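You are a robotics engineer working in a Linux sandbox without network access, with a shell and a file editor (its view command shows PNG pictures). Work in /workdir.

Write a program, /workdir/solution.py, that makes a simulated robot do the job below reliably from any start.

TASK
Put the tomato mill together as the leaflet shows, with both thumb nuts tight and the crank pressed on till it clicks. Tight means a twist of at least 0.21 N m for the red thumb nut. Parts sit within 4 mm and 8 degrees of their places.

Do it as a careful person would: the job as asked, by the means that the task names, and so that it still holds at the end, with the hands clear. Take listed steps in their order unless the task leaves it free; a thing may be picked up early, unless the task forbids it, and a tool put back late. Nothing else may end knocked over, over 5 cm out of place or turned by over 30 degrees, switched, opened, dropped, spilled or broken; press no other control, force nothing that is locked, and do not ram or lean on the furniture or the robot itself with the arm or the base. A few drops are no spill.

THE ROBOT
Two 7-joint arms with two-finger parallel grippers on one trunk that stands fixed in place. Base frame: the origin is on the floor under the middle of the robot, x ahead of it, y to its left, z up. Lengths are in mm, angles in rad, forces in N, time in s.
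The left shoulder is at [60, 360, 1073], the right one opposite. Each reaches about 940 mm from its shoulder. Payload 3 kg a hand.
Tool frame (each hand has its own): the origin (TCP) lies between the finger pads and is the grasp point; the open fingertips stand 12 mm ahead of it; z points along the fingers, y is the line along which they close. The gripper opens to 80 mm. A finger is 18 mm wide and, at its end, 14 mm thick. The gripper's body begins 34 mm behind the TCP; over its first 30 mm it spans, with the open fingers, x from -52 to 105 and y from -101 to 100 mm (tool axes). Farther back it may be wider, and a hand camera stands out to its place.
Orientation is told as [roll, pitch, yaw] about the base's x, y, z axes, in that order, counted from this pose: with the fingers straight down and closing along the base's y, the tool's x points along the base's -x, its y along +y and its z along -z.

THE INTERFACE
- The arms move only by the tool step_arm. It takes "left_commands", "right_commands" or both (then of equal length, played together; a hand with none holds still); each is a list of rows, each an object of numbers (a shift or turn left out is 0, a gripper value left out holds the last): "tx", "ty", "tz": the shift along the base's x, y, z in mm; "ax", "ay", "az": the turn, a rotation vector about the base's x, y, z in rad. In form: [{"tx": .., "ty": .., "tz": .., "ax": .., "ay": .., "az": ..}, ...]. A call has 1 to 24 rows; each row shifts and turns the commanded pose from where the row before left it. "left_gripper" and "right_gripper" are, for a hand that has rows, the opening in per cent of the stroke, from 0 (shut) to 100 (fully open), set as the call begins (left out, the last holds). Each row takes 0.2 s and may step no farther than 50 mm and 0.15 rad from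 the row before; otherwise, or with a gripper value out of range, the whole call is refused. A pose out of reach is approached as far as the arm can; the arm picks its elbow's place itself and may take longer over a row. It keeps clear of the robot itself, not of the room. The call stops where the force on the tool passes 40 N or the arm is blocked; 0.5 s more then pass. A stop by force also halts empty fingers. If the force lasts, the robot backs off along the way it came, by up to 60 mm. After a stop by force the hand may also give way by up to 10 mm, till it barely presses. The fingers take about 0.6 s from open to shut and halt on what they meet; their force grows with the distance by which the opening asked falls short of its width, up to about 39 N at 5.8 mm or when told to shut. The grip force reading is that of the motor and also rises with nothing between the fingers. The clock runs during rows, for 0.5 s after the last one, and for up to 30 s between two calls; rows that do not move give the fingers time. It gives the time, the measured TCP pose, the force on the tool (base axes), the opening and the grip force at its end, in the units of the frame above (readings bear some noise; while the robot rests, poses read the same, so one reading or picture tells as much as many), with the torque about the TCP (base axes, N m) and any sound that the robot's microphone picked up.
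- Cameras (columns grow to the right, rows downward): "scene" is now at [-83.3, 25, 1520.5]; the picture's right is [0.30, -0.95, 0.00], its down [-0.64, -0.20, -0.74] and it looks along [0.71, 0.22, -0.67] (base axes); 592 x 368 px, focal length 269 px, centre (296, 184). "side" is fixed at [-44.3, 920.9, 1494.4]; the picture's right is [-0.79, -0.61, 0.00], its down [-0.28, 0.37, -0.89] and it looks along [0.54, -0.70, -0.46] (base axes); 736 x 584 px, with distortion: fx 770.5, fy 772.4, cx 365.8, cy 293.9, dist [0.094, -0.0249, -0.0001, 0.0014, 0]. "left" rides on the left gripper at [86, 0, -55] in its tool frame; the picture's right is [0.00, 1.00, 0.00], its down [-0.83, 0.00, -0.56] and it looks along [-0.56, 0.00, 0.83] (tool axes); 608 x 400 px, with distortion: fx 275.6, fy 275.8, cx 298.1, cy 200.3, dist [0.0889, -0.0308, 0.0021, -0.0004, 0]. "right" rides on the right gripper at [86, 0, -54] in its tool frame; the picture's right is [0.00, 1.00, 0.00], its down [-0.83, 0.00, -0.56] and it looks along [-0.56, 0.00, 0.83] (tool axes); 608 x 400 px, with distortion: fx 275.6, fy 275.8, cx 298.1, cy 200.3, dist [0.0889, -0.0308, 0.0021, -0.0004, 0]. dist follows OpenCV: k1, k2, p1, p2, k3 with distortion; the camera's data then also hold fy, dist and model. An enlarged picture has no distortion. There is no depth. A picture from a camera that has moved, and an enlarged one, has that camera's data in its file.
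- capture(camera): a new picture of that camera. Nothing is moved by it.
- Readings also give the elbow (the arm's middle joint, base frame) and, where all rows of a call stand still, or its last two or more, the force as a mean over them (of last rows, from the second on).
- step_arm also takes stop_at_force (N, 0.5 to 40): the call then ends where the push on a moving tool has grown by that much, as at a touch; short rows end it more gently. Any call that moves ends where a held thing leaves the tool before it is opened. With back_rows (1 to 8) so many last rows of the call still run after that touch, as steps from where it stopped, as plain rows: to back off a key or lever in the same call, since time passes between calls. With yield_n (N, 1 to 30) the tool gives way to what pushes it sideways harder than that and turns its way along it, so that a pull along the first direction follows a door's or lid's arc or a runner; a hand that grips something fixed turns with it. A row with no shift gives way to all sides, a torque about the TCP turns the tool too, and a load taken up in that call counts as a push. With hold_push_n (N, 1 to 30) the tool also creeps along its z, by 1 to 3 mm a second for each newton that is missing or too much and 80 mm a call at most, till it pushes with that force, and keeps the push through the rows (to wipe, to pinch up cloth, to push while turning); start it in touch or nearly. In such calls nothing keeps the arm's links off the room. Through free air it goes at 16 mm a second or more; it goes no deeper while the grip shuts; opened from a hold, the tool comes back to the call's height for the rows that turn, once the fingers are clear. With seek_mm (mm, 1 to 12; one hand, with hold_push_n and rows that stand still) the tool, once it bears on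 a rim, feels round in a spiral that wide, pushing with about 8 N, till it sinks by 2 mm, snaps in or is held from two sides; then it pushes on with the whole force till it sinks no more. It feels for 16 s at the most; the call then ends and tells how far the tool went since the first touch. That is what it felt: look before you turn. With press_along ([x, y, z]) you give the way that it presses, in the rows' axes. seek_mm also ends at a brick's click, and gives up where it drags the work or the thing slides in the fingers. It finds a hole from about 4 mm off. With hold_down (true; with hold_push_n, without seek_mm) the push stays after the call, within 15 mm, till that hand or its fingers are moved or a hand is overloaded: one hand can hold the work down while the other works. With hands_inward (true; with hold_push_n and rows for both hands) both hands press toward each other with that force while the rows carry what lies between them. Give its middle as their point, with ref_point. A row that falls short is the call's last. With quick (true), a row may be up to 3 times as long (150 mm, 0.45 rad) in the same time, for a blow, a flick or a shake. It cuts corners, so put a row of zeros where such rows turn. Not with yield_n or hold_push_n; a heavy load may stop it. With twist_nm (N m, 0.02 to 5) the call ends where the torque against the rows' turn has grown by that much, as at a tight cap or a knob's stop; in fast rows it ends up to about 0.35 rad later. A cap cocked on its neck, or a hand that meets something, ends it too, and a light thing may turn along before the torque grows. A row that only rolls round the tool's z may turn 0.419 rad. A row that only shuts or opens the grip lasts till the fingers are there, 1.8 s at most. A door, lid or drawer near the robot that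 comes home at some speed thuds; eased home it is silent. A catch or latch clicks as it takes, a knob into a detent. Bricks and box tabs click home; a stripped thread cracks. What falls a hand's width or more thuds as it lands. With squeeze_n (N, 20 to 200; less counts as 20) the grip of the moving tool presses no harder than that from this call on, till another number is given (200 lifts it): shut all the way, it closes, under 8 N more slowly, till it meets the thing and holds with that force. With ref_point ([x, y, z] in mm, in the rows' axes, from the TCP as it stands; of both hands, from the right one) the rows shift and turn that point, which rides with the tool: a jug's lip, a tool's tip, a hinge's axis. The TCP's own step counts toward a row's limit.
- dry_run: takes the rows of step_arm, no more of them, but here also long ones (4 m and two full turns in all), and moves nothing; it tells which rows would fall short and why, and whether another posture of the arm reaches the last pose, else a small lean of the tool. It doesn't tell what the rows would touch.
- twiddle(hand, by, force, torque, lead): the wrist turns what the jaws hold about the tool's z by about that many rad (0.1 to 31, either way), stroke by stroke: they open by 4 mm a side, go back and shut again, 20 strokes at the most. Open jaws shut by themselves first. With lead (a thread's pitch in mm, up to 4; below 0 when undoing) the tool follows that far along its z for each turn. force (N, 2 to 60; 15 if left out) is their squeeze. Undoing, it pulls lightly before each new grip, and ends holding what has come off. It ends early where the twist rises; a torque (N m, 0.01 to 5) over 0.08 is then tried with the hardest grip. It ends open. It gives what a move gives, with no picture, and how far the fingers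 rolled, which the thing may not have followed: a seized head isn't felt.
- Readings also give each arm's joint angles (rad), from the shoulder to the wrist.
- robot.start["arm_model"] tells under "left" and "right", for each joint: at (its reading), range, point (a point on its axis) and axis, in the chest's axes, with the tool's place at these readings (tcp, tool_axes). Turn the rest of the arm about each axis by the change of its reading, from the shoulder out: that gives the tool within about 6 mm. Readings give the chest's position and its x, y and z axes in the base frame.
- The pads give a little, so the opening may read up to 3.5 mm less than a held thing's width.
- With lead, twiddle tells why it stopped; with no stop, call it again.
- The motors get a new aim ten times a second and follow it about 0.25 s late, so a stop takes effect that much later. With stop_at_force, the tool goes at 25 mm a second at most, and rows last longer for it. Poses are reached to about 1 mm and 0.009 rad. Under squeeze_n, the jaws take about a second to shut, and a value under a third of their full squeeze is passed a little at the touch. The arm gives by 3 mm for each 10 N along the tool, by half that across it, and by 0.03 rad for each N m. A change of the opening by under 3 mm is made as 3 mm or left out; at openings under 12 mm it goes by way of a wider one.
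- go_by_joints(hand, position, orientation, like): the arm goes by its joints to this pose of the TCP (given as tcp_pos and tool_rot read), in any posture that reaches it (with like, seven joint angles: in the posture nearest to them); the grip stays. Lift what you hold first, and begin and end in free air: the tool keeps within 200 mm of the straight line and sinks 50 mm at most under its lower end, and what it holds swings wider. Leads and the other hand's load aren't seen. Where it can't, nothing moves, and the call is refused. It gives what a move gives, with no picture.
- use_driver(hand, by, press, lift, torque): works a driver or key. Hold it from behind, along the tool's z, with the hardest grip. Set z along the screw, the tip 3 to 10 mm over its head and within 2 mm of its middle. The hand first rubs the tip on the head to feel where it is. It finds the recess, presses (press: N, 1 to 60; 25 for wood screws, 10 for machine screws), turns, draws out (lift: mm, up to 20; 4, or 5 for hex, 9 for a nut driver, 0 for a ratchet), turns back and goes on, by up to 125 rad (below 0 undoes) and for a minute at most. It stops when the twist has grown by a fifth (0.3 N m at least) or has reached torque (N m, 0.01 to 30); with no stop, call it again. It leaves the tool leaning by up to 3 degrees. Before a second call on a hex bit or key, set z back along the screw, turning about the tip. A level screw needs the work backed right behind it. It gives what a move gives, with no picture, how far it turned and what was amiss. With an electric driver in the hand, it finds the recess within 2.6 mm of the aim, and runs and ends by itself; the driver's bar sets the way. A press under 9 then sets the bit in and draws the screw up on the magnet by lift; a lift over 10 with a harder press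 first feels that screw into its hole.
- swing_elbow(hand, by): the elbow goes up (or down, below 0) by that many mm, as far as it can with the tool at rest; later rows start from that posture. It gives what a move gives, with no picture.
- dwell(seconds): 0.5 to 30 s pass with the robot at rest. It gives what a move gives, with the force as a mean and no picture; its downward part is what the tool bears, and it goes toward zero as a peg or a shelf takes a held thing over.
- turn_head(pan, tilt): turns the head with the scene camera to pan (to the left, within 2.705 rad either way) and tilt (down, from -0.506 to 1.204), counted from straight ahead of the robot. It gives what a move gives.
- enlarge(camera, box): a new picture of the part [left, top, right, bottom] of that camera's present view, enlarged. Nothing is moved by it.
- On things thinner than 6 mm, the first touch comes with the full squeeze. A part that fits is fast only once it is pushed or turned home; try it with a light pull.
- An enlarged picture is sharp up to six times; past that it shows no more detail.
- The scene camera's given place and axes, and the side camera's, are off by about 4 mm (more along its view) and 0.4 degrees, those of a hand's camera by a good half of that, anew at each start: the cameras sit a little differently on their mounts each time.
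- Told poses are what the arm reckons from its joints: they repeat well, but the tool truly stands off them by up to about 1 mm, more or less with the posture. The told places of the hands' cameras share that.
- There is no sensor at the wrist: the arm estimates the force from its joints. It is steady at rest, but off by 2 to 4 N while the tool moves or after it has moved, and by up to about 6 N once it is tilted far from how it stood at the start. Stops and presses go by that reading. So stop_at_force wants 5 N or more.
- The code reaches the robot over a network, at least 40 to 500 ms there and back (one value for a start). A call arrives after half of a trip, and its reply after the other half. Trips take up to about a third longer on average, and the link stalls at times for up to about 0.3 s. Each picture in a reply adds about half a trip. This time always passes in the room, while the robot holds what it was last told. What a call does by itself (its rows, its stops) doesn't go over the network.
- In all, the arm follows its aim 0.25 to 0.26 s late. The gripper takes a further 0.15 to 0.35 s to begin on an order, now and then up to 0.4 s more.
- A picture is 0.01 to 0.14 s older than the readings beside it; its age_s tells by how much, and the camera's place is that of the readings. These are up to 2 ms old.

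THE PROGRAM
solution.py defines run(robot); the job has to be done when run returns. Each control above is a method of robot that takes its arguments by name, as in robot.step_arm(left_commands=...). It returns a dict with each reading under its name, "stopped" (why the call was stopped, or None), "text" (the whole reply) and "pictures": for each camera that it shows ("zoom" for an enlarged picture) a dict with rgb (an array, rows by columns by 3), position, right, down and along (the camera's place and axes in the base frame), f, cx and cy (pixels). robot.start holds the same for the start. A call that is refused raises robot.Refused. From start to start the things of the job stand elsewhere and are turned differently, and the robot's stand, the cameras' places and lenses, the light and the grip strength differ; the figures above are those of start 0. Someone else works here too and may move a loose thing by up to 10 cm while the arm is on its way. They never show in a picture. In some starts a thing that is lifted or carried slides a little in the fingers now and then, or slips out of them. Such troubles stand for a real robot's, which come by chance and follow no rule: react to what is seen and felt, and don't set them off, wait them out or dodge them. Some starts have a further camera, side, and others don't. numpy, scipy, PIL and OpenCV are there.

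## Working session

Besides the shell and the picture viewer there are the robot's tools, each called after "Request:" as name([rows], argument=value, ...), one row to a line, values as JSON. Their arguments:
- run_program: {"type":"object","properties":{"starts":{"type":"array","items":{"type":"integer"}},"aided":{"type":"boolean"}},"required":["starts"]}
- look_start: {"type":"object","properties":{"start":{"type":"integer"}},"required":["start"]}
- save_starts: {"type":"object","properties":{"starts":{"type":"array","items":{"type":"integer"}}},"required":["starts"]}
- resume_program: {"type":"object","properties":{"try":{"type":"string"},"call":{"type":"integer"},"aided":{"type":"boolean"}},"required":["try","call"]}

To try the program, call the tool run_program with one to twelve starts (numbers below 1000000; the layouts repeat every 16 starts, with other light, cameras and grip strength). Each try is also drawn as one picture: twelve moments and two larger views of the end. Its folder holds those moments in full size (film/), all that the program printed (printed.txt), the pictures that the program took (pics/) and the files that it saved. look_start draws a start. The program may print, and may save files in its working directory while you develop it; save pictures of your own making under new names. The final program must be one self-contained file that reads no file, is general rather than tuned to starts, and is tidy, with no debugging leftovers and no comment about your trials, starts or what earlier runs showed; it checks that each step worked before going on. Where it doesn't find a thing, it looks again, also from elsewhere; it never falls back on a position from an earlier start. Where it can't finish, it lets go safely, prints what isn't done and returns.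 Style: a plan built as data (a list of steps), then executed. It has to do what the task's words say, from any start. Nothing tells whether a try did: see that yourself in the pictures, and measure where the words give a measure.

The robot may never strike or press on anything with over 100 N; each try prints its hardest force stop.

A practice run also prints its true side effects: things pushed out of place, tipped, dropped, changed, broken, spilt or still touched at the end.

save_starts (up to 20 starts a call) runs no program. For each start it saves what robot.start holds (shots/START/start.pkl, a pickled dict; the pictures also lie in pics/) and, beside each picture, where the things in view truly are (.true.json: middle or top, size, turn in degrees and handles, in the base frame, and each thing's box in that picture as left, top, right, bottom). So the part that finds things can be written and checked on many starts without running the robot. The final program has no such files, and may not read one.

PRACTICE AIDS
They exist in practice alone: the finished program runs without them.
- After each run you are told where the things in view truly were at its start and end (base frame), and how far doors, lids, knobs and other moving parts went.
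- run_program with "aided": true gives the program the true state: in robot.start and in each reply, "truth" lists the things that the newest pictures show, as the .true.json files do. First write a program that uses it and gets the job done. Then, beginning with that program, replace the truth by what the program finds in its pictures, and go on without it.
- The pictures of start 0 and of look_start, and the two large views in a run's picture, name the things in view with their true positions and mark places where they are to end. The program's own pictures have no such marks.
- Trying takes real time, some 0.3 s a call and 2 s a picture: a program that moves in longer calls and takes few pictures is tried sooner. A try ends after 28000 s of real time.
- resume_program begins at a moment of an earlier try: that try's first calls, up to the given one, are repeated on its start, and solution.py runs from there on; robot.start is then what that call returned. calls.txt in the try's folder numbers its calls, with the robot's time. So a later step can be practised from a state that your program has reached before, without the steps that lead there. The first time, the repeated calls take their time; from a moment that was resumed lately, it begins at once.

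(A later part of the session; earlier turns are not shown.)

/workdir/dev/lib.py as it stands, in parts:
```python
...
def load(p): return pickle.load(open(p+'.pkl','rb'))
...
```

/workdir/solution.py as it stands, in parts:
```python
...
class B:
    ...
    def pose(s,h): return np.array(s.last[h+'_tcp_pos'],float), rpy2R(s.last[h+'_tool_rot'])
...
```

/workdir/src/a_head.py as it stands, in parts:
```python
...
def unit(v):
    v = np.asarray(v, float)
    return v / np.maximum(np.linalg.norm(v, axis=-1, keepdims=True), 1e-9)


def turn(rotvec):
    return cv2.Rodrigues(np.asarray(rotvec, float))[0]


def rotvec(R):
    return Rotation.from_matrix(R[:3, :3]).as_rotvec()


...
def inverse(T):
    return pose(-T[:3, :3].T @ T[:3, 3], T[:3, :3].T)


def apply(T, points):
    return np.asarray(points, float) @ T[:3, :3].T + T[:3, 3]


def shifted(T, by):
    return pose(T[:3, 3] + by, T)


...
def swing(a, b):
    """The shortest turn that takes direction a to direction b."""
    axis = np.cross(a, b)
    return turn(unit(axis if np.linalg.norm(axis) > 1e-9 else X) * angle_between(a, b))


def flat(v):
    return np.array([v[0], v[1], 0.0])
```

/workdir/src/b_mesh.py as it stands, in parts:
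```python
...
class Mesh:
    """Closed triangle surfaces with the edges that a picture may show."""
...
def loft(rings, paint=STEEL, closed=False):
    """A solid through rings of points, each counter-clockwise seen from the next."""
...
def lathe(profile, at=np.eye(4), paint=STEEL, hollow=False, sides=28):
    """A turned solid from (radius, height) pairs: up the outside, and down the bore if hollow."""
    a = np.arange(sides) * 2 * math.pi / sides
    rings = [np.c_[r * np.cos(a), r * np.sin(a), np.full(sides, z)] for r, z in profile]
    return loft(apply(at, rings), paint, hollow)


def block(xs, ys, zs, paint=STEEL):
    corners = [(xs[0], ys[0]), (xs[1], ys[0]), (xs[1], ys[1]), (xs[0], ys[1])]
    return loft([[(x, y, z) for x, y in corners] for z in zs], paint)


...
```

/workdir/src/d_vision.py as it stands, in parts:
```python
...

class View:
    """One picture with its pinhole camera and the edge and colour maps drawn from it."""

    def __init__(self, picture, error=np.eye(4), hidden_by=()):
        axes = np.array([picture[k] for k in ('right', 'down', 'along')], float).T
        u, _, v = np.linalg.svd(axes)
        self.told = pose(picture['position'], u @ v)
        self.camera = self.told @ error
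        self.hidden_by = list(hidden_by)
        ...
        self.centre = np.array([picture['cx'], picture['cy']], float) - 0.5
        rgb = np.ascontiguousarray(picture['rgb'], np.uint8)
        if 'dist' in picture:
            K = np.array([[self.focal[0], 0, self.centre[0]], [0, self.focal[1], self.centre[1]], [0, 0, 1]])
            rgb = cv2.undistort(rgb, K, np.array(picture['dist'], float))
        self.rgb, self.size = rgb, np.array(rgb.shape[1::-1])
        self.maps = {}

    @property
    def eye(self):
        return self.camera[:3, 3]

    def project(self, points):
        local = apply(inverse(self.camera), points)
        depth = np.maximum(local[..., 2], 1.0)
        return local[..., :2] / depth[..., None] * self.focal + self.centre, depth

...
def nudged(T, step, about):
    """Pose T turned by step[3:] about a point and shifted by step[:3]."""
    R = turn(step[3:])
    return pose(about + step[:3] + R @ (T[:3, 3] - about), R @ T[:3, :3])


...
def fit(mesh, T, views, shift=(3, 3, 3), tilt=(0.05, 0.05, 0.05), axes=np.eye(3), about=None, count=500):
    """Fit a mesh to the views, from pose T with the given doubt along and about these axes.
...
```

```bash
cd /workdir; cat runs/008_start13/printed.txt
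```

```text
still [-0.6 -0.1  0.2] [ 0.003 -0.001  0.   ] [0.372, 0.223, 0.082, 1.969, -0.024, 0.951, 0.766] [0.4, 0.7, -0.9] 2.3
still10 [-0.6 -0.1  0.2] [ 0.003 -0.001 -0.002] [0.372, 0.223, 0.082, 1.969, -0.024, 0.951, 0.766] [0.4, 0.8, -1.0] 5.1
updown 0.15 [-0.3 -0.1  0.2] [ 0.003 -0.001  0.   ] [0.37, 0.223, 0.084, 1.967, -0.024, 0.951, 0.766] [0.6, 0.2, 1.0] 6.3
updown 0.30 [-0.1 -0.3  0.5] [ 0.003 -0.001  0.   ] [0.37, 0.225, 0.084, 1.965, -0.024, 0.953, 0.766] [0.0, -0.1, 0.1] 7.6
updown 0.45 [0.1 0.3 0.8] [ 0.003 -0.001  0.   ] [0.368, 0.223, 0.084, 1.965, -0.024, 0.953, 0.764] [-0.3, 0.6, 0.2] 8.8
updown 0.60 [0.2 0.  0.7] [ 0.003 -0.001  0.   ] [0.368, 0.225, 0.084, 1.963, -0.026, 0.953, 0.764] [-0.3, 0.3, 0.5] 10.0
updown 0.75 [0.1 0.1 1. ] [ 0.003 -0.001  0.   ] [0.368, 0.225, 0.084, 1.965, -0.026, 0.953, 0.764] [0.2, -0.1, 0.9] 11.2
updown 0.90 [0.2 0.1 0.6] [ 0.003 -0.001  0.   ] [0.368, 0.225, 0.086, 1.965, -0.026, 0.953, 0.764] [0.2, 0.6, -0.3] 12.5
updown 1.05 [0.2 0.2 0.2] [ 0.003 -0.001  0.   ] [0.368, 0.225, 0.086, 1.965, -0.026, 0.951, 0.764] [-0.1, -0.7, 0.2] 13.7
updown 1.20 [0.6 1.  0. ] [ 0.003 -0.001 -0.002] [0.367, 0.225, 0.086, 1.965, -0.026, 0.951, 0.763] [-0.1, -0.1, 0.4] 14.9
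back [-0.3 -0.6  0.1] [ 0.003 -0.001  0.   ] [0.368, 0.225, 0.087, 1.967, -0.026, 0.951, 0.768] [1.0, 0.1, 0.0] 15.9
diag 0.15 [-0.8  0.2  0.2] [ 0.001 -0.002 -0.   ] [0.368, 0.222, 0.087, 1.97, -0.026, 0.949, 0.768] [1.1, -0.2, 0.0] 17.1
diag 0.30 [-0.8  0.1 -0.1] [ 0.001 -0.002  0.002] [0.368, 0.222, 0.087, 1.97, -0.026, 0.949, 0.768] [-0.6, 0.3, 0.0] 18.3
diag 0.45 [-0.2  0.4  0.2] [ 0.001 -0.004  0.004] [0.367, 0.223, 0.086, 1.969, -0.026, 0.949, 0.77] [0.3, -0.2, -1.2] 19.5
diag 0.60 [-0.1  0.6  0.5] [0.004 0.003 0.002] [0.367, 0.227, 0.087, 1.962, -0.028, 0.96, 0.768] [-0.1, -0.1, 0.5] 20.7
diag 0.75 [-0.2  0.7  0.4] [0.004 0.003 0.004] [0.367, 0.225, 0.087, 1.962, -0.028, 0.96, 0.77] [0.4, 0.0, 0.3] 21.9
diag 0.90 [0.2 0.7 0.1] [0.001 0.    0.002] [0.367, 0.225, 0.087, 1.965, -0.026, 0.953, 0.768] [0.4, 0.2, -0.3] 23.1
back [-0.9 -0.3  0.6] [0.001 0.    0.002] [0.367, 0.223, 0.087, 1.967, -0.026, 0.953, 0.77] [-1.1, 0.7, 0.0] 24.3
slow down -5 [-0.8 -0.3 -4.9] [0.001 0.    0.002] [0.367, 0.23, 0.087, 1.972, -0.026, 0.941, 0.77] [-0.5, -0.2, 0.1] 27.1
slow down -10 [-1.1 -0.8 -9.5] [0.001 0.    0.002] [0.368, 0.236, 0.087, 1.976, -0.028, 0.93, 0.771] [0.5, 0.3, 0.7] 29.9
slow down -15 [ -0.9  -0.7 -14.6] [0.001 0.    0.002] [0.368, 0.243, 0.087, 1.981, -0.028, 0.918, 0.771] [-1.1, -0.6, 0.4] 32.7
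slow down -20 [ -0.8  -0.6 -20.2] [0.001 0.    0.002] [0.368, 0.251, 0.087, 1.986, -0.03, 0.908, 0.773] [0.1, 0.2, 0.2] 35.5
up [-0.9 -0.4 -0.5] [0.001 0.    0.002] [0.367, 0.223, 0.089, 1.969, -0.026, 0.951, 0.77] [0.6, 1.0, -1.1] 36.6
dither 0.20 [-1.1 -0.2  0.4] [-0.001 -0.003  0.001] [0.367, 0.222, 0.089, 1.97, -0.024, 0.948, 0.768] [-0.9, 0.0, 0.6] 39.4
dither 0.40 [-0.6  0.1  0.4] [ 0.003 -0.001  0.002] [0.367, 0.223, 0.089, 1.967, -0.026, 0.951, 0.77] [0.2, -0.1, 0.4] 42.2
dither 0.60 [-0.7  0.1  0.5] [-0.001 -0.003 -0.002] [0.365, 0.222, 0.089, 1.969, -0.024, 0.949, 0.764] [-0.6, -0.6, 0.0] 45.0
dither 0.80 [0.1 0.  0.8] [0.002 0.001 0.002] [0.365, 0.225, 0.089, 1.963, -0.026, 0.955, 0.768] [0.3, 0.9, -0.7] 47.8
dither 1.00 [0.2 0.6 0.5] [0.002 0.001 0.004] [0.363, 0.225, 0.089, 1.963, -0.026, 0.956, 0.768] [0.4, 0.1, 0.6] 50.6
dither 1.20 [0.6 1.1 0.7] [ 0.003 -0.002  0.002] [0.363, 0.223, 0.089, 1.965, -0.028, 0.951, 0.768] [0.2, 0.2, -0.3] 53.5
```

```bash
cd /workdir; cat > src/c_parts.py <<'E'
# ---------------------------------------------------------------- the kit, in mm
# Each part has its own frame: z is up once it is fitted, and the origin lies in the middle of its underside.
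# The bowl's x runs through its two studs, and its handle points along -y.

SEAT, EAR, STUD_TOP, STUD_X = 62.0, 134.5, 151.0, 110.2
ROTOR_FOOT, ROTOR_LENGTH = SEAT + 5.0, 99.0
BAR_TOP = EAR + 5.0
BOARD_TOP, BOARD_THICKNESS = 754.0, 14.0


def bowl_body():
    return lathe([(60.7, 61), (60.9, 71.6), (96.3, 132.6), (92.6, 131.6), (58.2, 71.6), (58, SEAT - 0.7),
                  (51.4, SEAT - 0.7), (51.4, 60)], hollow=True, sides=64)


def bowl_fittings():
    handle = pose((0, -106.8, 122.8), swing(Z, -Y))
    solids = [lathe([(8.9, 0), (10.9, 2), (10.9, 63), (8.9, 65)], handle, RED, sides=16)]
    for side in (-1, 1):
        solids += [block(sorted((side * 93.7, side * 126)), (-13.4, 13.4), (EAR - 4.2, EAR)),
                   lathe([(2.9, EAR), (2.9, STUD_TOP - 1), (2, STUD_TOP)], pose(side * STUD_X * X), sides=16)]
    for k in range(3):
        out = turn(Z * k * 2 * math.pi / 3) @ Y
        solids += [lathe([(9, 0), (9, 11.8)], pose(104 * out), RED, sides=16),
                   rod(104 * out + 11.8 * Z, 93.9 * out + 88.4 * Z, 4)]
    return solids


def rotor_core():
    return [lathe([(3, 0), (3.9, 1), (3.9, 13)], sides=16),
            lathe([(13, 13), (13, 30), (12, 31)], sides=24),
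            lathe([(4, 31), (4, ROTOR_LENGTH - 0.9), (3.1, ROTOR_LENGTH)], sides=20)]


def rotor_blade():
    section = ((12.6, 0), (12.6, 2.1), (51, 2.1), (51, 0))
    return loft([[(r * math.cos(a), r * math.sin(a), z + up) for r, up in section]
                 for a, z in zip(np.linspace(0, 5.79, 13), np.linspace(-0.5, 27.3, 13))])


def crank_solids():
    hub = [(10.9, 0), (10.9, 14.2), (10, 15.1), (10.9, 16), (10.9, 19), (9.9, 20),
           (0.01, 20), (0.01, 15), (4.3, 15), (4.3, 0.9), (5.2, 0)]
    knob = [(6.4, 4.5), (9.7, 15), (12, 27), (12.6, 36), (12.3, 41), (10.7, 43.8), (8, 45)]
    return [lathe(hub, hollow=True), block((8, 71.3), (-7.5, 7.5), (0.1, 4.5)), lathe(knob, pose(63 * X), RED)]


def bar_solids():
    holes = [lathe([(r, 4.9), (r, 5.02)], pose(x * X), sides=20) for x, r in ((-110, 3.6), (0, 7.5), (110, 3.6))]
    return [block((-126, 126), (-12.8, 12.8), (0, 5))] + holes


def finger_solids(gap):
    def section(half, inner, outer, z):
        return [(-half, inner, z), (half, inner, z), (half, outer, z), (-half, outer, z)]

    tip = [(8.8, -5.9), (8.6, 9.2), (7.9, 10.8), (6.1, 11.7)]
    finger = [[section(half, 0, 9.4, z) for half, z in tip], [section(half, 9.4, 14.25, z) for half, z in tip],
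              [section(10.25, 17.1, 24.8, -22), section(9, 8, 15.5, -6.2)]]
    return [loft(apply(pose(R=turn(Z * a)) @ pose(Y * gap / 2), rings)) for a in (0, math.pi) for rings in finger]


BOARD = Mesh(block((-440, 440), (-160, 160), (-BOARD_THICKNESS, 0)))
BOWL_BODY = Mesh(bowl_body())
ROTOR_CORE = Mesh(*rotor_core())
MESHES = {
    'bowl': Mesh(bowl_body(), *bowl_fittings()),
    'disc': Mesh(lathe([(56.5, 0), (56.5, 2.6), (55.8, 3.2), (11, 3.2), (11, 17.1), (10.1, 18), (5.5, 18),
                        (4.6, 17.1), (4.6, 0)], hollow=True, sides=40)),
    'rotor': Mesh(*rotor_core(), rotor_blade()),
    'spring': Mesh(lathe([(8.5, 0), (8.5, 34), (6, 34), (6, 0)], hollow=True)),
    'bar': Mesh(*bar_solids()),
    'bush': Mesh(lathe([(6.3, 0), (7, 0.7), (7, 5), (11.3, 5), (12, 5.7), (12, 14.3), (11.3, 15), (5.2, 15),
                        (4.5, 14.3), (4.5, 0.7), (5.2, 0)], paint=WHITE, hollow=True)),
    'nut': Mesh(lathe([(7.1, 0), (7.8, 0.7), (7.8, 4), (3.4, 4), (3.4, 0.8), (4.2, 0)], hollow=True),
                lathe([(14.9, 4), (14.9, 17), (4.2, 17), (3.4, 16.2), (3.4, 4)], paint=RED, hollow=True)),
    'crank': Mesh(*crank_solids()),
}


E
cat > src/e_arm.py <<'E'
# ---------------------------------------------------------------- arms

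DOWN = np.diag([-1.0, 1.0, -1.0])
STROKE = 80.0
PICTURE = np.array([608, 400])
ROW_KEYS = ('tx', 'ty', 'tz', 'ax', 'ay', 'az')


class Setback(Exception):
    """Something did not go as meant; the step may be tried again."""


def heading(yaw, pitch=0.0):
    """The tool's axes: fingers down, leaning by pitch about their closing line, turned by yaw."""
    return turn(Z * yaw) @ turn(Y * pitch) @ DOWN


class Arm:
    """One arm with its gripper and hand camera."""

    def __init__(self, robot, name):
        self.robot, self.name = robot, name
        self.side = 1 if name == 'left' else -1
        self.model = {k: np.array(v, float) for k, v in robot.start['arm_model'][name].items()}
        self.chest = pose(robot.start['chest position'], np.array(robot.start['chest axes'], float).T)
        self.shoulder = apply(self.chest, self.model['point'][0])
        self.note(robot.start)
        self.aim = self.tool
        self.lens = robot.start['pictures'][name]
        self.mount = inverse(self.tool) @ told_camera(self.lens)
        self.error = np.eye(4)

    def note(self, reply):
        def get(key):
            return np.array(reply[f'{self.name}_{key}'], float)

        self.tool = pose(get('tcp_pos'), Rotation.from_euler('xyz', get('tool_rot')).as_matrix() @ DOWN)
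        self.joints, self.elbow, self.force = get('joint angles'), get('elbow'), get('force')
        self.gap = float(get('finger_gap'))
        self.reply = reply
        return reply

    def forward(self, joints):
        """The tool's pose and each joint's point and axis at these angles."""
        R, p, points, axes = self.chest[:3, :3], self.chest[:3, 3], [], []
        for point, axis, by in zip(self.model['point'], self.model['axis'], joints - self.model['at']):
            points.append(R @ point + p)
            axes.append(R @ axis)
            R = R @ turn(axis * by)
            p = points[-1] - R @ point
        return pose(R @ self.model['tcp'] + p, R @ self.model['tool_axes'].T), np.array(points), np.array(axes)

    def posture(self, T):
        """Easy joint angles, elbow up, that put the tool at T, or None."""
        low, high = self.model['range'].T + np.array([[0.07], [-0.07]])
        low[3] = 0.56
        q = self.model['at'].copy()
        for count in range(40):
            now, points, axes = self.forward(q)
            miss = np.r_[(T[:3, 3] - now[:3, 3]) / 400, rotvec(T[:3, :3] @ now[:3, :3].T)]
            if np.abs(miss).max() < 0.002:
                inside = abs(points[3, 1]) < abs(self.shoulder[1]) + 130 and points[3, 2] > self.shoulder[2] + 100
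                return q if inside and low[6] <= q[6] <= high[6] else None
            jac = np.c_[np.cross(axes, now[:3, 3] - points) / 400, axes].T
            free = np.array([1, 1, 0.35, 1, 1, 1, 1.0])
            step = free * (jac.T @ np.linalg.solve(jac * free @ jac.T + 0.002 * np.eye(6), miss))
            q = q + step * min(1.0, 0.6 / np.abs(step).max())
            q[:6] = q[:6].clip(low[:6], high[:6])
            q[6] = (q[6] - (low[6] + high[6]) / 2 + math.pi) % (2 * math.pi) + (low[6] + high[6]) / 2 - math.pi
        return None

    def rows_to(self, path, start=None):
        path = [self.aim if start is None else start] + list(path)
        return [dict(zip(ROW_KEYS, map(float, np.r_[b[:3, 3] - a[:3, 3], rotvec(b[:3, :3] @ a[:3, :3].T)])))
                for a, b in zip(path, path[1:])]

    def play(self, rows, **options):
        """One step_arm call; gives why it stopped, if it did."""
        reply = self.note(self.robot.step_arm(**{f'{self.name}_commands': rows}, **options))
        for row in rows:
            step = np.array([row.get(k, 0.0) for k in ROW_KEYS])
            self.aim = nudged(self.aim, step, self.aim[:3, 3])
        if reply['stopped'] or 'hold_push_n' in options or not self.is_at(self.aim, 2.5):
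            self.aim = self.tool
        return reply['stopped']

    def is_at(self, T, within):
        off = inverse(self.tool) @ T
        return np.linalg.norm(off[:3, 3]) < within and np.linalg.norm(rotvec(off)) < within / 100

    def follow(self, corners, pace=40.0, **options):
        """Go through these poses in straight lines, at most pace mm a row."""
        path = [self.aim]
        for T in corners:
            a = path[-1]
            step = np.r_[T[:3, 3] - a[:3, 3], rotvec(T[:3, :3] @ a[:3, :3].T)]
            count = math.ceil(max(np.linalg.norm(step[:3]) / pace, np.linalg.norm(step[3:]) / 0.14, 0.5))
            path += [nudged(a, step * k / count, a[:3, 3]) for k in range(1, count + 1)]
        for k in range(1, len(path), 24):
            stopped = self.play(self.rows_to(path[k:k + 24], path[k - 1]), **options)
            if stopped:
                return stopped
        return None

    def jaws(self, gap):
        share = float(np.clip(100 * gap / STROKE, 0, 100))
        self.play([{}] * 4, **{f'{self.name}_gripper': share})

    def camera_at(self, tool):
        return tool @ self.mount @ self.error

    def picture(self, box):
        picture = self.robot.enlarge(camera=self.name, box=[int(b) for b in box])['pictures']['zoom']
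        self.tool = told_camera(picture) @ inverse(self.mount)
        return picture

    def view(self, picture):
        return View(picture, self.error, [(Mesh(*finger_solids(self.gap)), self.tool)])

    def zoom(self, point, radius):
        """An enlarged view of the ball of that radius round a point."""
        local = apply(inverse(self.camera_at(self.tool)), point)
        depth = max(local[2], 30.0)
        middle = local[:2] / depth * self.lens['f'] + (self.lens['cx'], self.lens['cy'])
        height = np.clip(2 * radius * self.lens['f'] / depth, PICTURE[1] / 6, PICTURE[1])
        size = np.floor(PICTURE * height / PICTURE[1])
        corner = np.rint(np.clip(middle - size / 2, 0, PICTURE - size))
        return self.view(self.picture([*corner, *(corner + size)]))

    def panorama(self):
        """Four enlarged pictures joined into one view of nearly all that the camera sees."""
        size, lap = np.array([253, 166]), 3
        origin = np.array([self.lens['cx'] - size[0] + lap, 2]).astype(int)
        corners = [origin + (size - lap) * k for k in itertools.product((0, 1), repeat=2)]
        tiles = [self.picture([*c, *(c + size)]) for c in corners]
        first, last = tiles[0], tiles[-1]
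        extent = np.array(last['rgb'].shape[1::-1]) + (first['cx'] - last['cx'], first['cy'] - last['cy'])
        whole = np.zeros((int(extent[1]), int(extent[0]), 3), np.uint8)
        for tile in tiles:
            place = np.array([[1, 0, first['cx'] - tile['cx']], [0, 1, first['cy'] - tile['cy']]], float)
            cv2.warpAffine(np.ascontiguousarray(tile['rgb']), place, whole.shape[1::-1], whole,
                           borderMode=cv2.BORDER_TRANSPARENT)
        return self.view({**first, 'rgb': whole})

    def calibrate(self):
        """Find how the camera really sits on the hand, from pictures of the open fingers."""
        views = [self.zoom(apply(self.tool, (2, side * 50, -3)), 21) for side in (-1, 1)]
        for view in views:
            view.camera, view.hidden_by = self.mount @ self.error, []
        fingers, T = Mesh(*finger_solids(STROKE)), np.eye(4)
        for doubt in (3.0, 0.7):
            T, score = fit(fingers, T, views, [doubt] * 3, (0.003, 0.001, 0.003), about=(0, 0, 0), count=800)
        if score > 0.4:
            self.error = inverse(self.mount) @ inverse(T) @ self.mount @ self.error
        return score > 0.4


E
python3 - <<'E'
import re
p='/workdir/src/d_vision.py'; s=open(p).read()
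a=s.index('class View:'); b=s.index('    @property')
s=s[:a]+'''def told_camera(picture):
    u, _, v = np.linalg.svd(np.array([picture[k] for k in ('right', 'down', 'along')], float).T)
    return pose(picture['position'], u @ v)


class View:
    """An enlarged picture with its pinhole camera and the edge and colour maps drawn from it."""

    def __init__(self, picture, error=np.eye(4), hidden_by=()):
        self.camera = told_camera(picture) @ error
        self.hidden_by = list(hidden_by)
        self.focal = float(picture['f'])
        self.centre = np.array([picture['cx'], picture['cy']], float) - 0.5
        self.rgb = np.ascontiguousarray(picture['rgb'], np.uint8)
        self.size = np.array(self.rgb.shape[1::-1])
        self.maps = {}

'''+s[b:]
open(p,'w').write(s)
E
cat > build.sh <<'E'
#!/bin/bash
# ./build.sh [extra dev file]
cd /workdir; cat src/*.py $1 > solution.py; python3 -m py_compile solution.py; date
E
chmod +x build.sh
cat > dev/x_collect.py <<'E'
import pickle
def dump(name,o): pickle.dump(o,open(name+'.pkl','wb'))
def strip(v): return dict(camera=v.camera,focal=v.focal,centre=v.centre,rgb=v.rgb,tool=v.hidden_by[0][1] if v.hidden_by else None)
def run(robot):
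    A={h:Arm(robot,h) for h in('left','right')}; out={}
    truth={}
    def tr(r):
        for t in r.get('truth',[]): truth[t['name'],tuple(t['centre'])]=t
    tr(robot.start)
    for h,a in A.items():
        a.follow([pose((400,a.side*210,1200),heading(0,0.1))])
        ok=a.calibrate(); print(h,ok,np.round(a.error[:3,3],2),np.round(np.degrees(rotvec(a.error)),2))
    for h,a in A.items(): out['pano_'+h]=strip(a.panorama())
    for h,a in A.items(): a.follow([pose((380,a.side*400,1150),heading(0))])
    for h,a in A.items():
        for (n,c),t in sorted(truth.items()):
            n=n.split()[-1]
            if n in('board','leaflet','napkin') or (n!='bowl' and (c[1]>0)!=(h=='left')) or (n=='bowl' and h=='right'): continue
            c=np.array(c); r=flat(c-a.shoulder); az=math.atan2(r[1],r[0])
            rad={'bowl':150,'bar':100,'disc':70,'rotor':75,'crank':58}.get(n,28)
            for k,dy in enumerate((-0.7,0.7)):
                R=heading(az+dy,0.1); d={'bowl':330,'bar':280,'rotor':270}.get(n,250)
                T=pose(R=R); cam=a.camera_at(T); T=pose(c-cam[:3,2]*d-cam[:3,3],R)
                if a.posture(T) is None: print(n,'no posture'); T=pose(T[:3,3]-unit(r)*50,R)
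                if k==0 and np.linalg.norm(a.tool[:2,3]-T[:2,3])>60: a.follow([shifted(a.tool,Z*max(0,960-a.tool[2,3])),shifted(T,Z*max(0,960-T[2,3]))])
                a.follow([T]); out[f'{n}_{int(c[0])}_{k}']=strip(a.zoom(c,rad))
        a.follow([shifted(a.tool,Z*80),pose((380,a.side*400,1150),heading(0))])
    out['truth']=list(truth.values()); dump('data',out)
E
./build.sh dev/x_collect.py; cd dev; cat > t5.py <<'E'
from lib import *
class R: start=load('/workdir/shots/0/start')
for h in('left','right'):
    a=Arm(R,h); print(a.forward(a.joints)[0][:3,3],a.tool[:3,3])
    t=time.time()
    for p,yaw,pi in [((600,a.side*200,780),0,0),((840,a.side*355,780),0,0),((870,a.side*355,780),0,0),((340,a.side*165,760),0,0),((340,a.side*300,760),3.1,0),((600,0,900),a.side*-1.57,-0.8),((600,a.side*300,780),0,-0.8),((600,a.side*300,780),a.side*1.57,-0.8),((400,a.side*210,1200),0,0.1)]:
        print(p,yaw,pi,a.posture(pose(p,heading(yaw,pi))))
    print(time.time()-t)
E
python3 t5.py
```

```text
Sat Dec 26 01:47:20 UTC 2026
[ 656.28  215.48 1112.17] [ 656.3  216.2 1112.4]
(600, 200, 780) 0 0 [ 0.21  0.55  0.07  2.15 -0.08  0.44  0.35]
(840, 355, 780) 0 0 None
(870, 355, 780) 0 0 None
(340, 165, 760) 0 0 [ 0.61  0.3   0.    2.85 -0.01 -0.    0.61]
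(340, 300, 760) 3.1 0 None
(600, 0, 900) -1.57 -0.8 [ 0.22  0.48  0.29  1.99  1.16  0.63 -2.07]
(600, 300, 780) 0 -0.8 None
(600, 300, 780) 1.57 -0.8 None
(400, 210, 1200) 0 0.1 [ 0.26 -0.53  0.11  2.24  0.09  1.52  0.34]
0.026808500289916992
[ 450.39 -305.18 1106.12] [ 450.1 -305.5 1105.5]
(600, -200, 780) 0 0 [ 0.15  0.56  0.13  2.14 -0.16  0.45  0.4 ]
(840, -355, 780) 0 0 None
(870, -355, 780) 0 0 None
(340, -165, 760) 0 0 [ 0.51  0.3   0.01  2.84 -0.36  0.01  0.88]
(340, -300, 760) 3.1 0 None
(600, 0, 900) 1.57 -0.8 [ 0.52  0.46 -0.04  1.98  1.29  0.74 -2.12]
(600, -300, 780) 0 -0.8 None
(600, -300, 780) -1.57 -0.8 None
(400, -210, 1200) 0 0.1 [ 0.19 -0.54  0.16  2.24  0.11  1.53  0.31]
0.026917457580566406
```

```bash
cd /workdir && cat build.sh && wc -l src/*.py dev/*.py && cat src/a_head.py src/b_mesh.py src/c_parts.py
```

```text
#!/bin/bash
# ./build.sh [extra dev file]
cd /workdir; cat src/*.py $1 > solution.py; python3 -m py_compile solution.py; date
   58 src/a_head.py
   89 src/b_mesh.py
   80 src/c_parts.py
  187 src/d_vision.py
  157 src/e_arm.py
   48 dev/base.py
   30 dev/lib.py
    9 dev/mont.py
   67 dev/shapes.py
   15 dev/t1.py
   12 dev/t2.py
   18 dev/t3.py
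   44 dev/t4.py
    8 dev/t5.py
   28 dev/x_collect.py
  850 total
import itertools
import math

import cv2
import numpy as np
from scipy import ndimage
from scipy.spatial.transform import Rotation

X, Y, Z = np.eye(3)


# ---------------------------------------------------------------- poses

def unit(v):
    v = np.asarray(v, float)
    return v / np.maximum(np.linalg.norm(v, axis=-1, keepdims=True), 1e-9)


def turn(rotvec):
    return cv2.Rodrigues(np.asarray(rotvec, float))[0]


def rotvec(R):
    return Rotation.from_matrix(R[:3, :3]).as_rotvec()


def pose(p=(0, 0, 0), R=np.eye(3)):
    T = np.eye(4)
    T[:3, :3], T[:3, 3] = R[:3, :3], p
    return T


def inverse(T):
    return pose(-T[:3, :3].T @ T[:3, 3], T[:3, :3].T)


def apply(T, points):
    return np.asarray(points, float) @ T[:3, :3].T + T[:3, 3]


def shifted(T, by):
    return pose(T[:3, 3] + by, T)


def angle_between(a, b):
    return math.acos(np.clip(unit(a) @ unit(b), -1, 1))


def swing(a, b):
    """The shortest turn that takes direction a to direction b."""
    axis = np.cross(a, b)
    return turn(unit(axis if np.linalg.norm(axis) > 1e-9 else X) * angle_between(a, b))


def flat(v):
    return np.array([v[0], v[1], 0.0])


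# ---------------------------------------------------------------- shapes

STEEL, RED, WHITE = range(3)


class Mesh:
    """Closed triangle surfaces with the edges that a picture may show."""

    def __init__(self, *solids):
        starts = np.cumsum([0] + [len(s[0]) for s in solids])
        self.verts = np.concatenate([s[0] for s in solids]).astype(float)
        self.faces = np.concatenate([s[1] + k for s, k in zip(solids, starts)])
        self.paint = np.concatenate([np.full(len(s[1]), s[2]) for s in solids])
        a, b, c = self.verts[self.faces].transpose(1, 0, 2)
        cross = np.cross(b - a, c - a)
        self.normals, self.middles = unit(cross), (a + b + c) / 3
        self.areas = np.linalg.norm(cross, axis=1) / 2
        sides = {}
        for f, tri in enumerate(self.faces):
            for k in range(3):
                sides.setdefault(tuple(sorted((tri[k], tri[k - 1]))), []).append(f)
        edges = np.array([[*e, *f] for e, f in sides.items() if len(f) == 2])
        bend = np.einsum('ij,ij->i', self.normals[edges[:, 2]], self.normals[edges[:, 3]])
        length = np.linalg.norm(self.verts[edges[:, 0]] - self.verts[edges[:, 1]], axis=1)
        keep = (bend < 0.99999) & (length > 0.05)
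        self.edges, self.crease = edges[keep], bend[keep] < 0.8
        low, high = self.verts.min(0), self.verts.max(0)
        self.middle = (low + high) / 2
        self.radius = np.linalg.norm(self.verts - self.middle, axis=1).max()

    def surface(self, count):
        """Points spread evenly over the surface, with the faces they lie on."""
        total = np.cumsum(self.areas)
        k = np.arange(count) + 0.5
        face = np.searchsorted(total, k / count * total[-1])
        s, t = np.sqrt(k * 0.7548777 % 1)[:, None], (k * 0.5698403 % 1)[:, None]
        a, b, c = self.verts[self.faces[face]].transpose(1, 0, 2)
        return (1 - s) * a + s * ((1 - t) * b + t * c), face

    def outline(self, eye, count):
        """Points and directions along the contours and creases that face the eye."""
        front = np.einsum('ij,ij->i', self.normals, eye - self.middles) > 0
        f, g = front[self.edges[:, 2]], front[self.edges[:, 3]]
        shown = (f != g) | (self.crease & f)
        a = self.verts[self.edges[shown, 0]]
        run = self.verts[self.edges[shown, 1]] - a
        sight = unit(a - eye)
        across = run - sight * np.einsum('ij,ij->i', run, sight)[:, None]
        length = np.linalg.norm(across, axis=1)
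        total = np.cumsum(length)
        at = (np.arange(count) + 0.5) / count * total[-1]
        k = np.searchsorted(total, at)
        points = a[k] + run[k] * (1 - (total[k] - at) / length[k])[:, None]
        return points, unit(run[k]), (f != g)[shown][k]


def loft(rings, paint=STEEL, closed=False):
    """A solid through rings of points, each counter-clockwise seen from the next."""
    rings = np.asarray(rings, float)
    m, n = rings.shape[:2]
    faces = []
    for i, j in itertools.product(range(m if closed else m - 1), range(n)):
        a, b = i * n + j, i * n + (j + 1) % n
        c, d = (b + n) % (m * n), (a + n) % (m * n)
        faces += [(a, b, c), (a, c, d)]
    if not closed:
        last = (m - 1) * n
        faces += [(0, j + 1, j) for j in range(1, n - 1)]
        faces += [(last, last + j, last + j + 1) for j in range(1, n - 1)]
    return rings.reshape(-1, 3), np.array(faces), paint


def lathe(profile, at=np.eye(4), paint=STEEL, hollow=False, sides=28):
    """A turned solid from (radius, height) pairs: up the outside, and down the bore if hollow."""
    a = np.arange(sides) * 2 * math.pi / sides
    rings = [np.c_[r * np.cos(a), r * np.sin(a), np.full(sides, z)] for r, z in profile]
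    return loft(apply(at, rings), paint, hollow)


def block(xs, ys, zs, paint=STEEL):
    corners = [(xs[0], ys[0]), (xs[1], ys[0]), (xs[1], ys[1]), (xs[0], ys[1])]
    return loft([[(x, y, z) for x, y in corners] for z in zs], paint)


def rod(a, b, radius, paint=STEEL):
    run = np.subtract(b, a)
    return lathe([(radius, 0), (radius, np.linalg.norm(run))], pose(a, swing(Z, run)), paint, sides=12)


# ---------------------------------------------------------------- the kit, in mm
# Each part has its own frame: z is up once it is fitted, and the origin lies in the middle of its underside.
# The bowl's x runs through its two studs, and its handle points along -y.

SEAT, EAR, STUD_TOP, STUD_X = 62.0, 134.5, 151.0, 110.2
ROTOR_FOOT, ROTOR_LENGTH = SEAT + 5.0, 99.0
BAR_TOP = EAR + 5.0
BOARD_TOP, BOARD_THICKNESS = 754.0, 14.0


def bowl_body():
    return lathe([(60.7, 61), (60.9, 71.6), (96.3, 132.6), (92.6, 131.6), (58.2, 71.6), (58, SEAT - 0.7),
                  (51.4, SEAT - 0.7), (51.4, 60)], hollow=True, sides=64)


def bowl_fittings():
    handle = pose((0, -106.8, 122.8), swing(Z, -Y))
    solids = [lathe([(8.9, 0), (10.9, 2), (10.9, 63), (8.9, 65)], handle, RED, sides=16)]
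    for side in (-1, 1):
        solids += [block(sorted((side * 93.7, side * 126)), (-13.4, 13.4), (EAR - 4.2, EAR)),
                   lathe([(2.9, EAR), (2.9, STUD_TOP - 1), (2, STUD_TOP)], pose(side * STUD_X * X), sides=16)]
    for k in range(3):
        out = turn(Z * k * 2 * math.pi / 3) @ Y
        solids += [lathe([(9, 0), (9, 11.8)], pose(104 * out), RED, sides=16),
                   rod(104 * out + 11.8 * Z, 93.9 * out + 88.4 * Z, 4)]
    return solids


def rotor_core():
    return [lathe([(3, 0), (3.9, 1), (3.9, 13)], sides=16),
            lathe([(13, 13), (13, 30), (12, 31)], sides=24),
            lathe([(4, 31), (4, ROTOR_LENGTH - 0.9), (3.1, ROTOR_LENGTH)], sides=20)]


def rotor_blade():
    section = ((12.6, 0), (12.6, 2.1), (51, 2.1), (51, 0))
    return loft([[(r * math.cos(a), r * math.sin(a), z + up) for r, up in section]
                 for a, z in zip(np.linspace(0, 5.79, 13), np.linspace(-0.5, 27.3, 13))])


def crank_solids():
    hub = [(10.9, 0), (10.9, 14.2), (10, 15.1), (10.9, 16), (10.9, 19), (9.9, 20),
           (0.01, 20), (0.01, 15), (4.3, 15), (4.3, 0.9), (5.2, 0)]
    knob = [(6.4, 4.5), (9.7, 15), (12, 27), (12.6, 36), (12.3, 41), (10.7, 43.8), (8, 45)]
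    return [lathe(hub, hollow=True), block((8, 71.3), (-7.5, 7.5), (0.1, 4.5)), lathe(knob, pose(63 * X), RED)]


def bar_solids():
    holes = [lathe([(r, 4.9), (r, 5.02)], pose(x * X), sides=20) for x, r in ((-110, 3.6), (0, 7.5), (110, 3.6))]
    return [block((-126, 126), (-12.8, 12.8), (0, 5))] + holes


def finger_solids(gap):
    def section(half, inner, outer, z):
        return [(-half, inner, z), (half, inner, z), (half, outer, z), (-half, outer, z)]

    tip = [(8.8, -5.9), (8.6, 9.2), (7.9, 10.8), (6.1, 11.7)]
    finger = [[section(half, 0, 9.4, z) for half, z in tip], [section(half, 9.4, 14.25, z) for half, z in tip],
              [section(10.25, 17.1, 24.8, -22), section(9, 8, 15.5, -6.2)]]
    return [loft(apply(pose(R=turn(Z * a)) @ pose(Y * gap / 2), rings)) for a in (0, math.pi) for rings in finger]


BOARD = Mesh(block((-440, 440), (-160, 160), (-BOARD_THICKNESS, 0)))
BOWL_BODY = Mesh(bowl_body())
ROTOR_CORE = Mesh(*rotor_core())
MESHES = {
    'bowl': Mesh(bowl_body(), *bowl_fittings()),
    'disc': Mesh(lathe([(56.5, 0), (56.5, 2.6), (55.8, 3.2), (11, 3.2), (11, 17.1), (10.1, 18), (5.5, 18),
                        (4.6, 17.1), (4.6, 0)], hollow=True, sides=40)),
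    'rotor': Mesh(*rotor_core(), rotor_blade()),
    'spring': Mesh(lathe([(8.5, 0), (8.5, 34), (6, 34), (6, 0)], hollow=True)),
    'bar': Mesh(*bar_solids()),
    'bush': Mesh(lathe([(6.3, 0), (7, 0.7), (7, 5), (11.3, 5), (12, 5.7), (12, 14.3), (11.3, 15), (5.2, 15),
                        (4.5, 14.3), (4.5, 0.7), (5.2, 0)], paint=WHITE, hollow=True)),
    'nut': Mesh(lathe([(7.1, 0), (7.8, 0.7), (7.8, 4), (3.4, 4), (3.4, 0.8), (4.2, 0)], hollow=True),
                lathe([(14.9, 4), (14.9, 17), (4.2, 17), (3.4, 16.2), (3.4, 4)], paint=RED, hollow=True)),
    'crank': Mesh(*crank_solids()),
}
```

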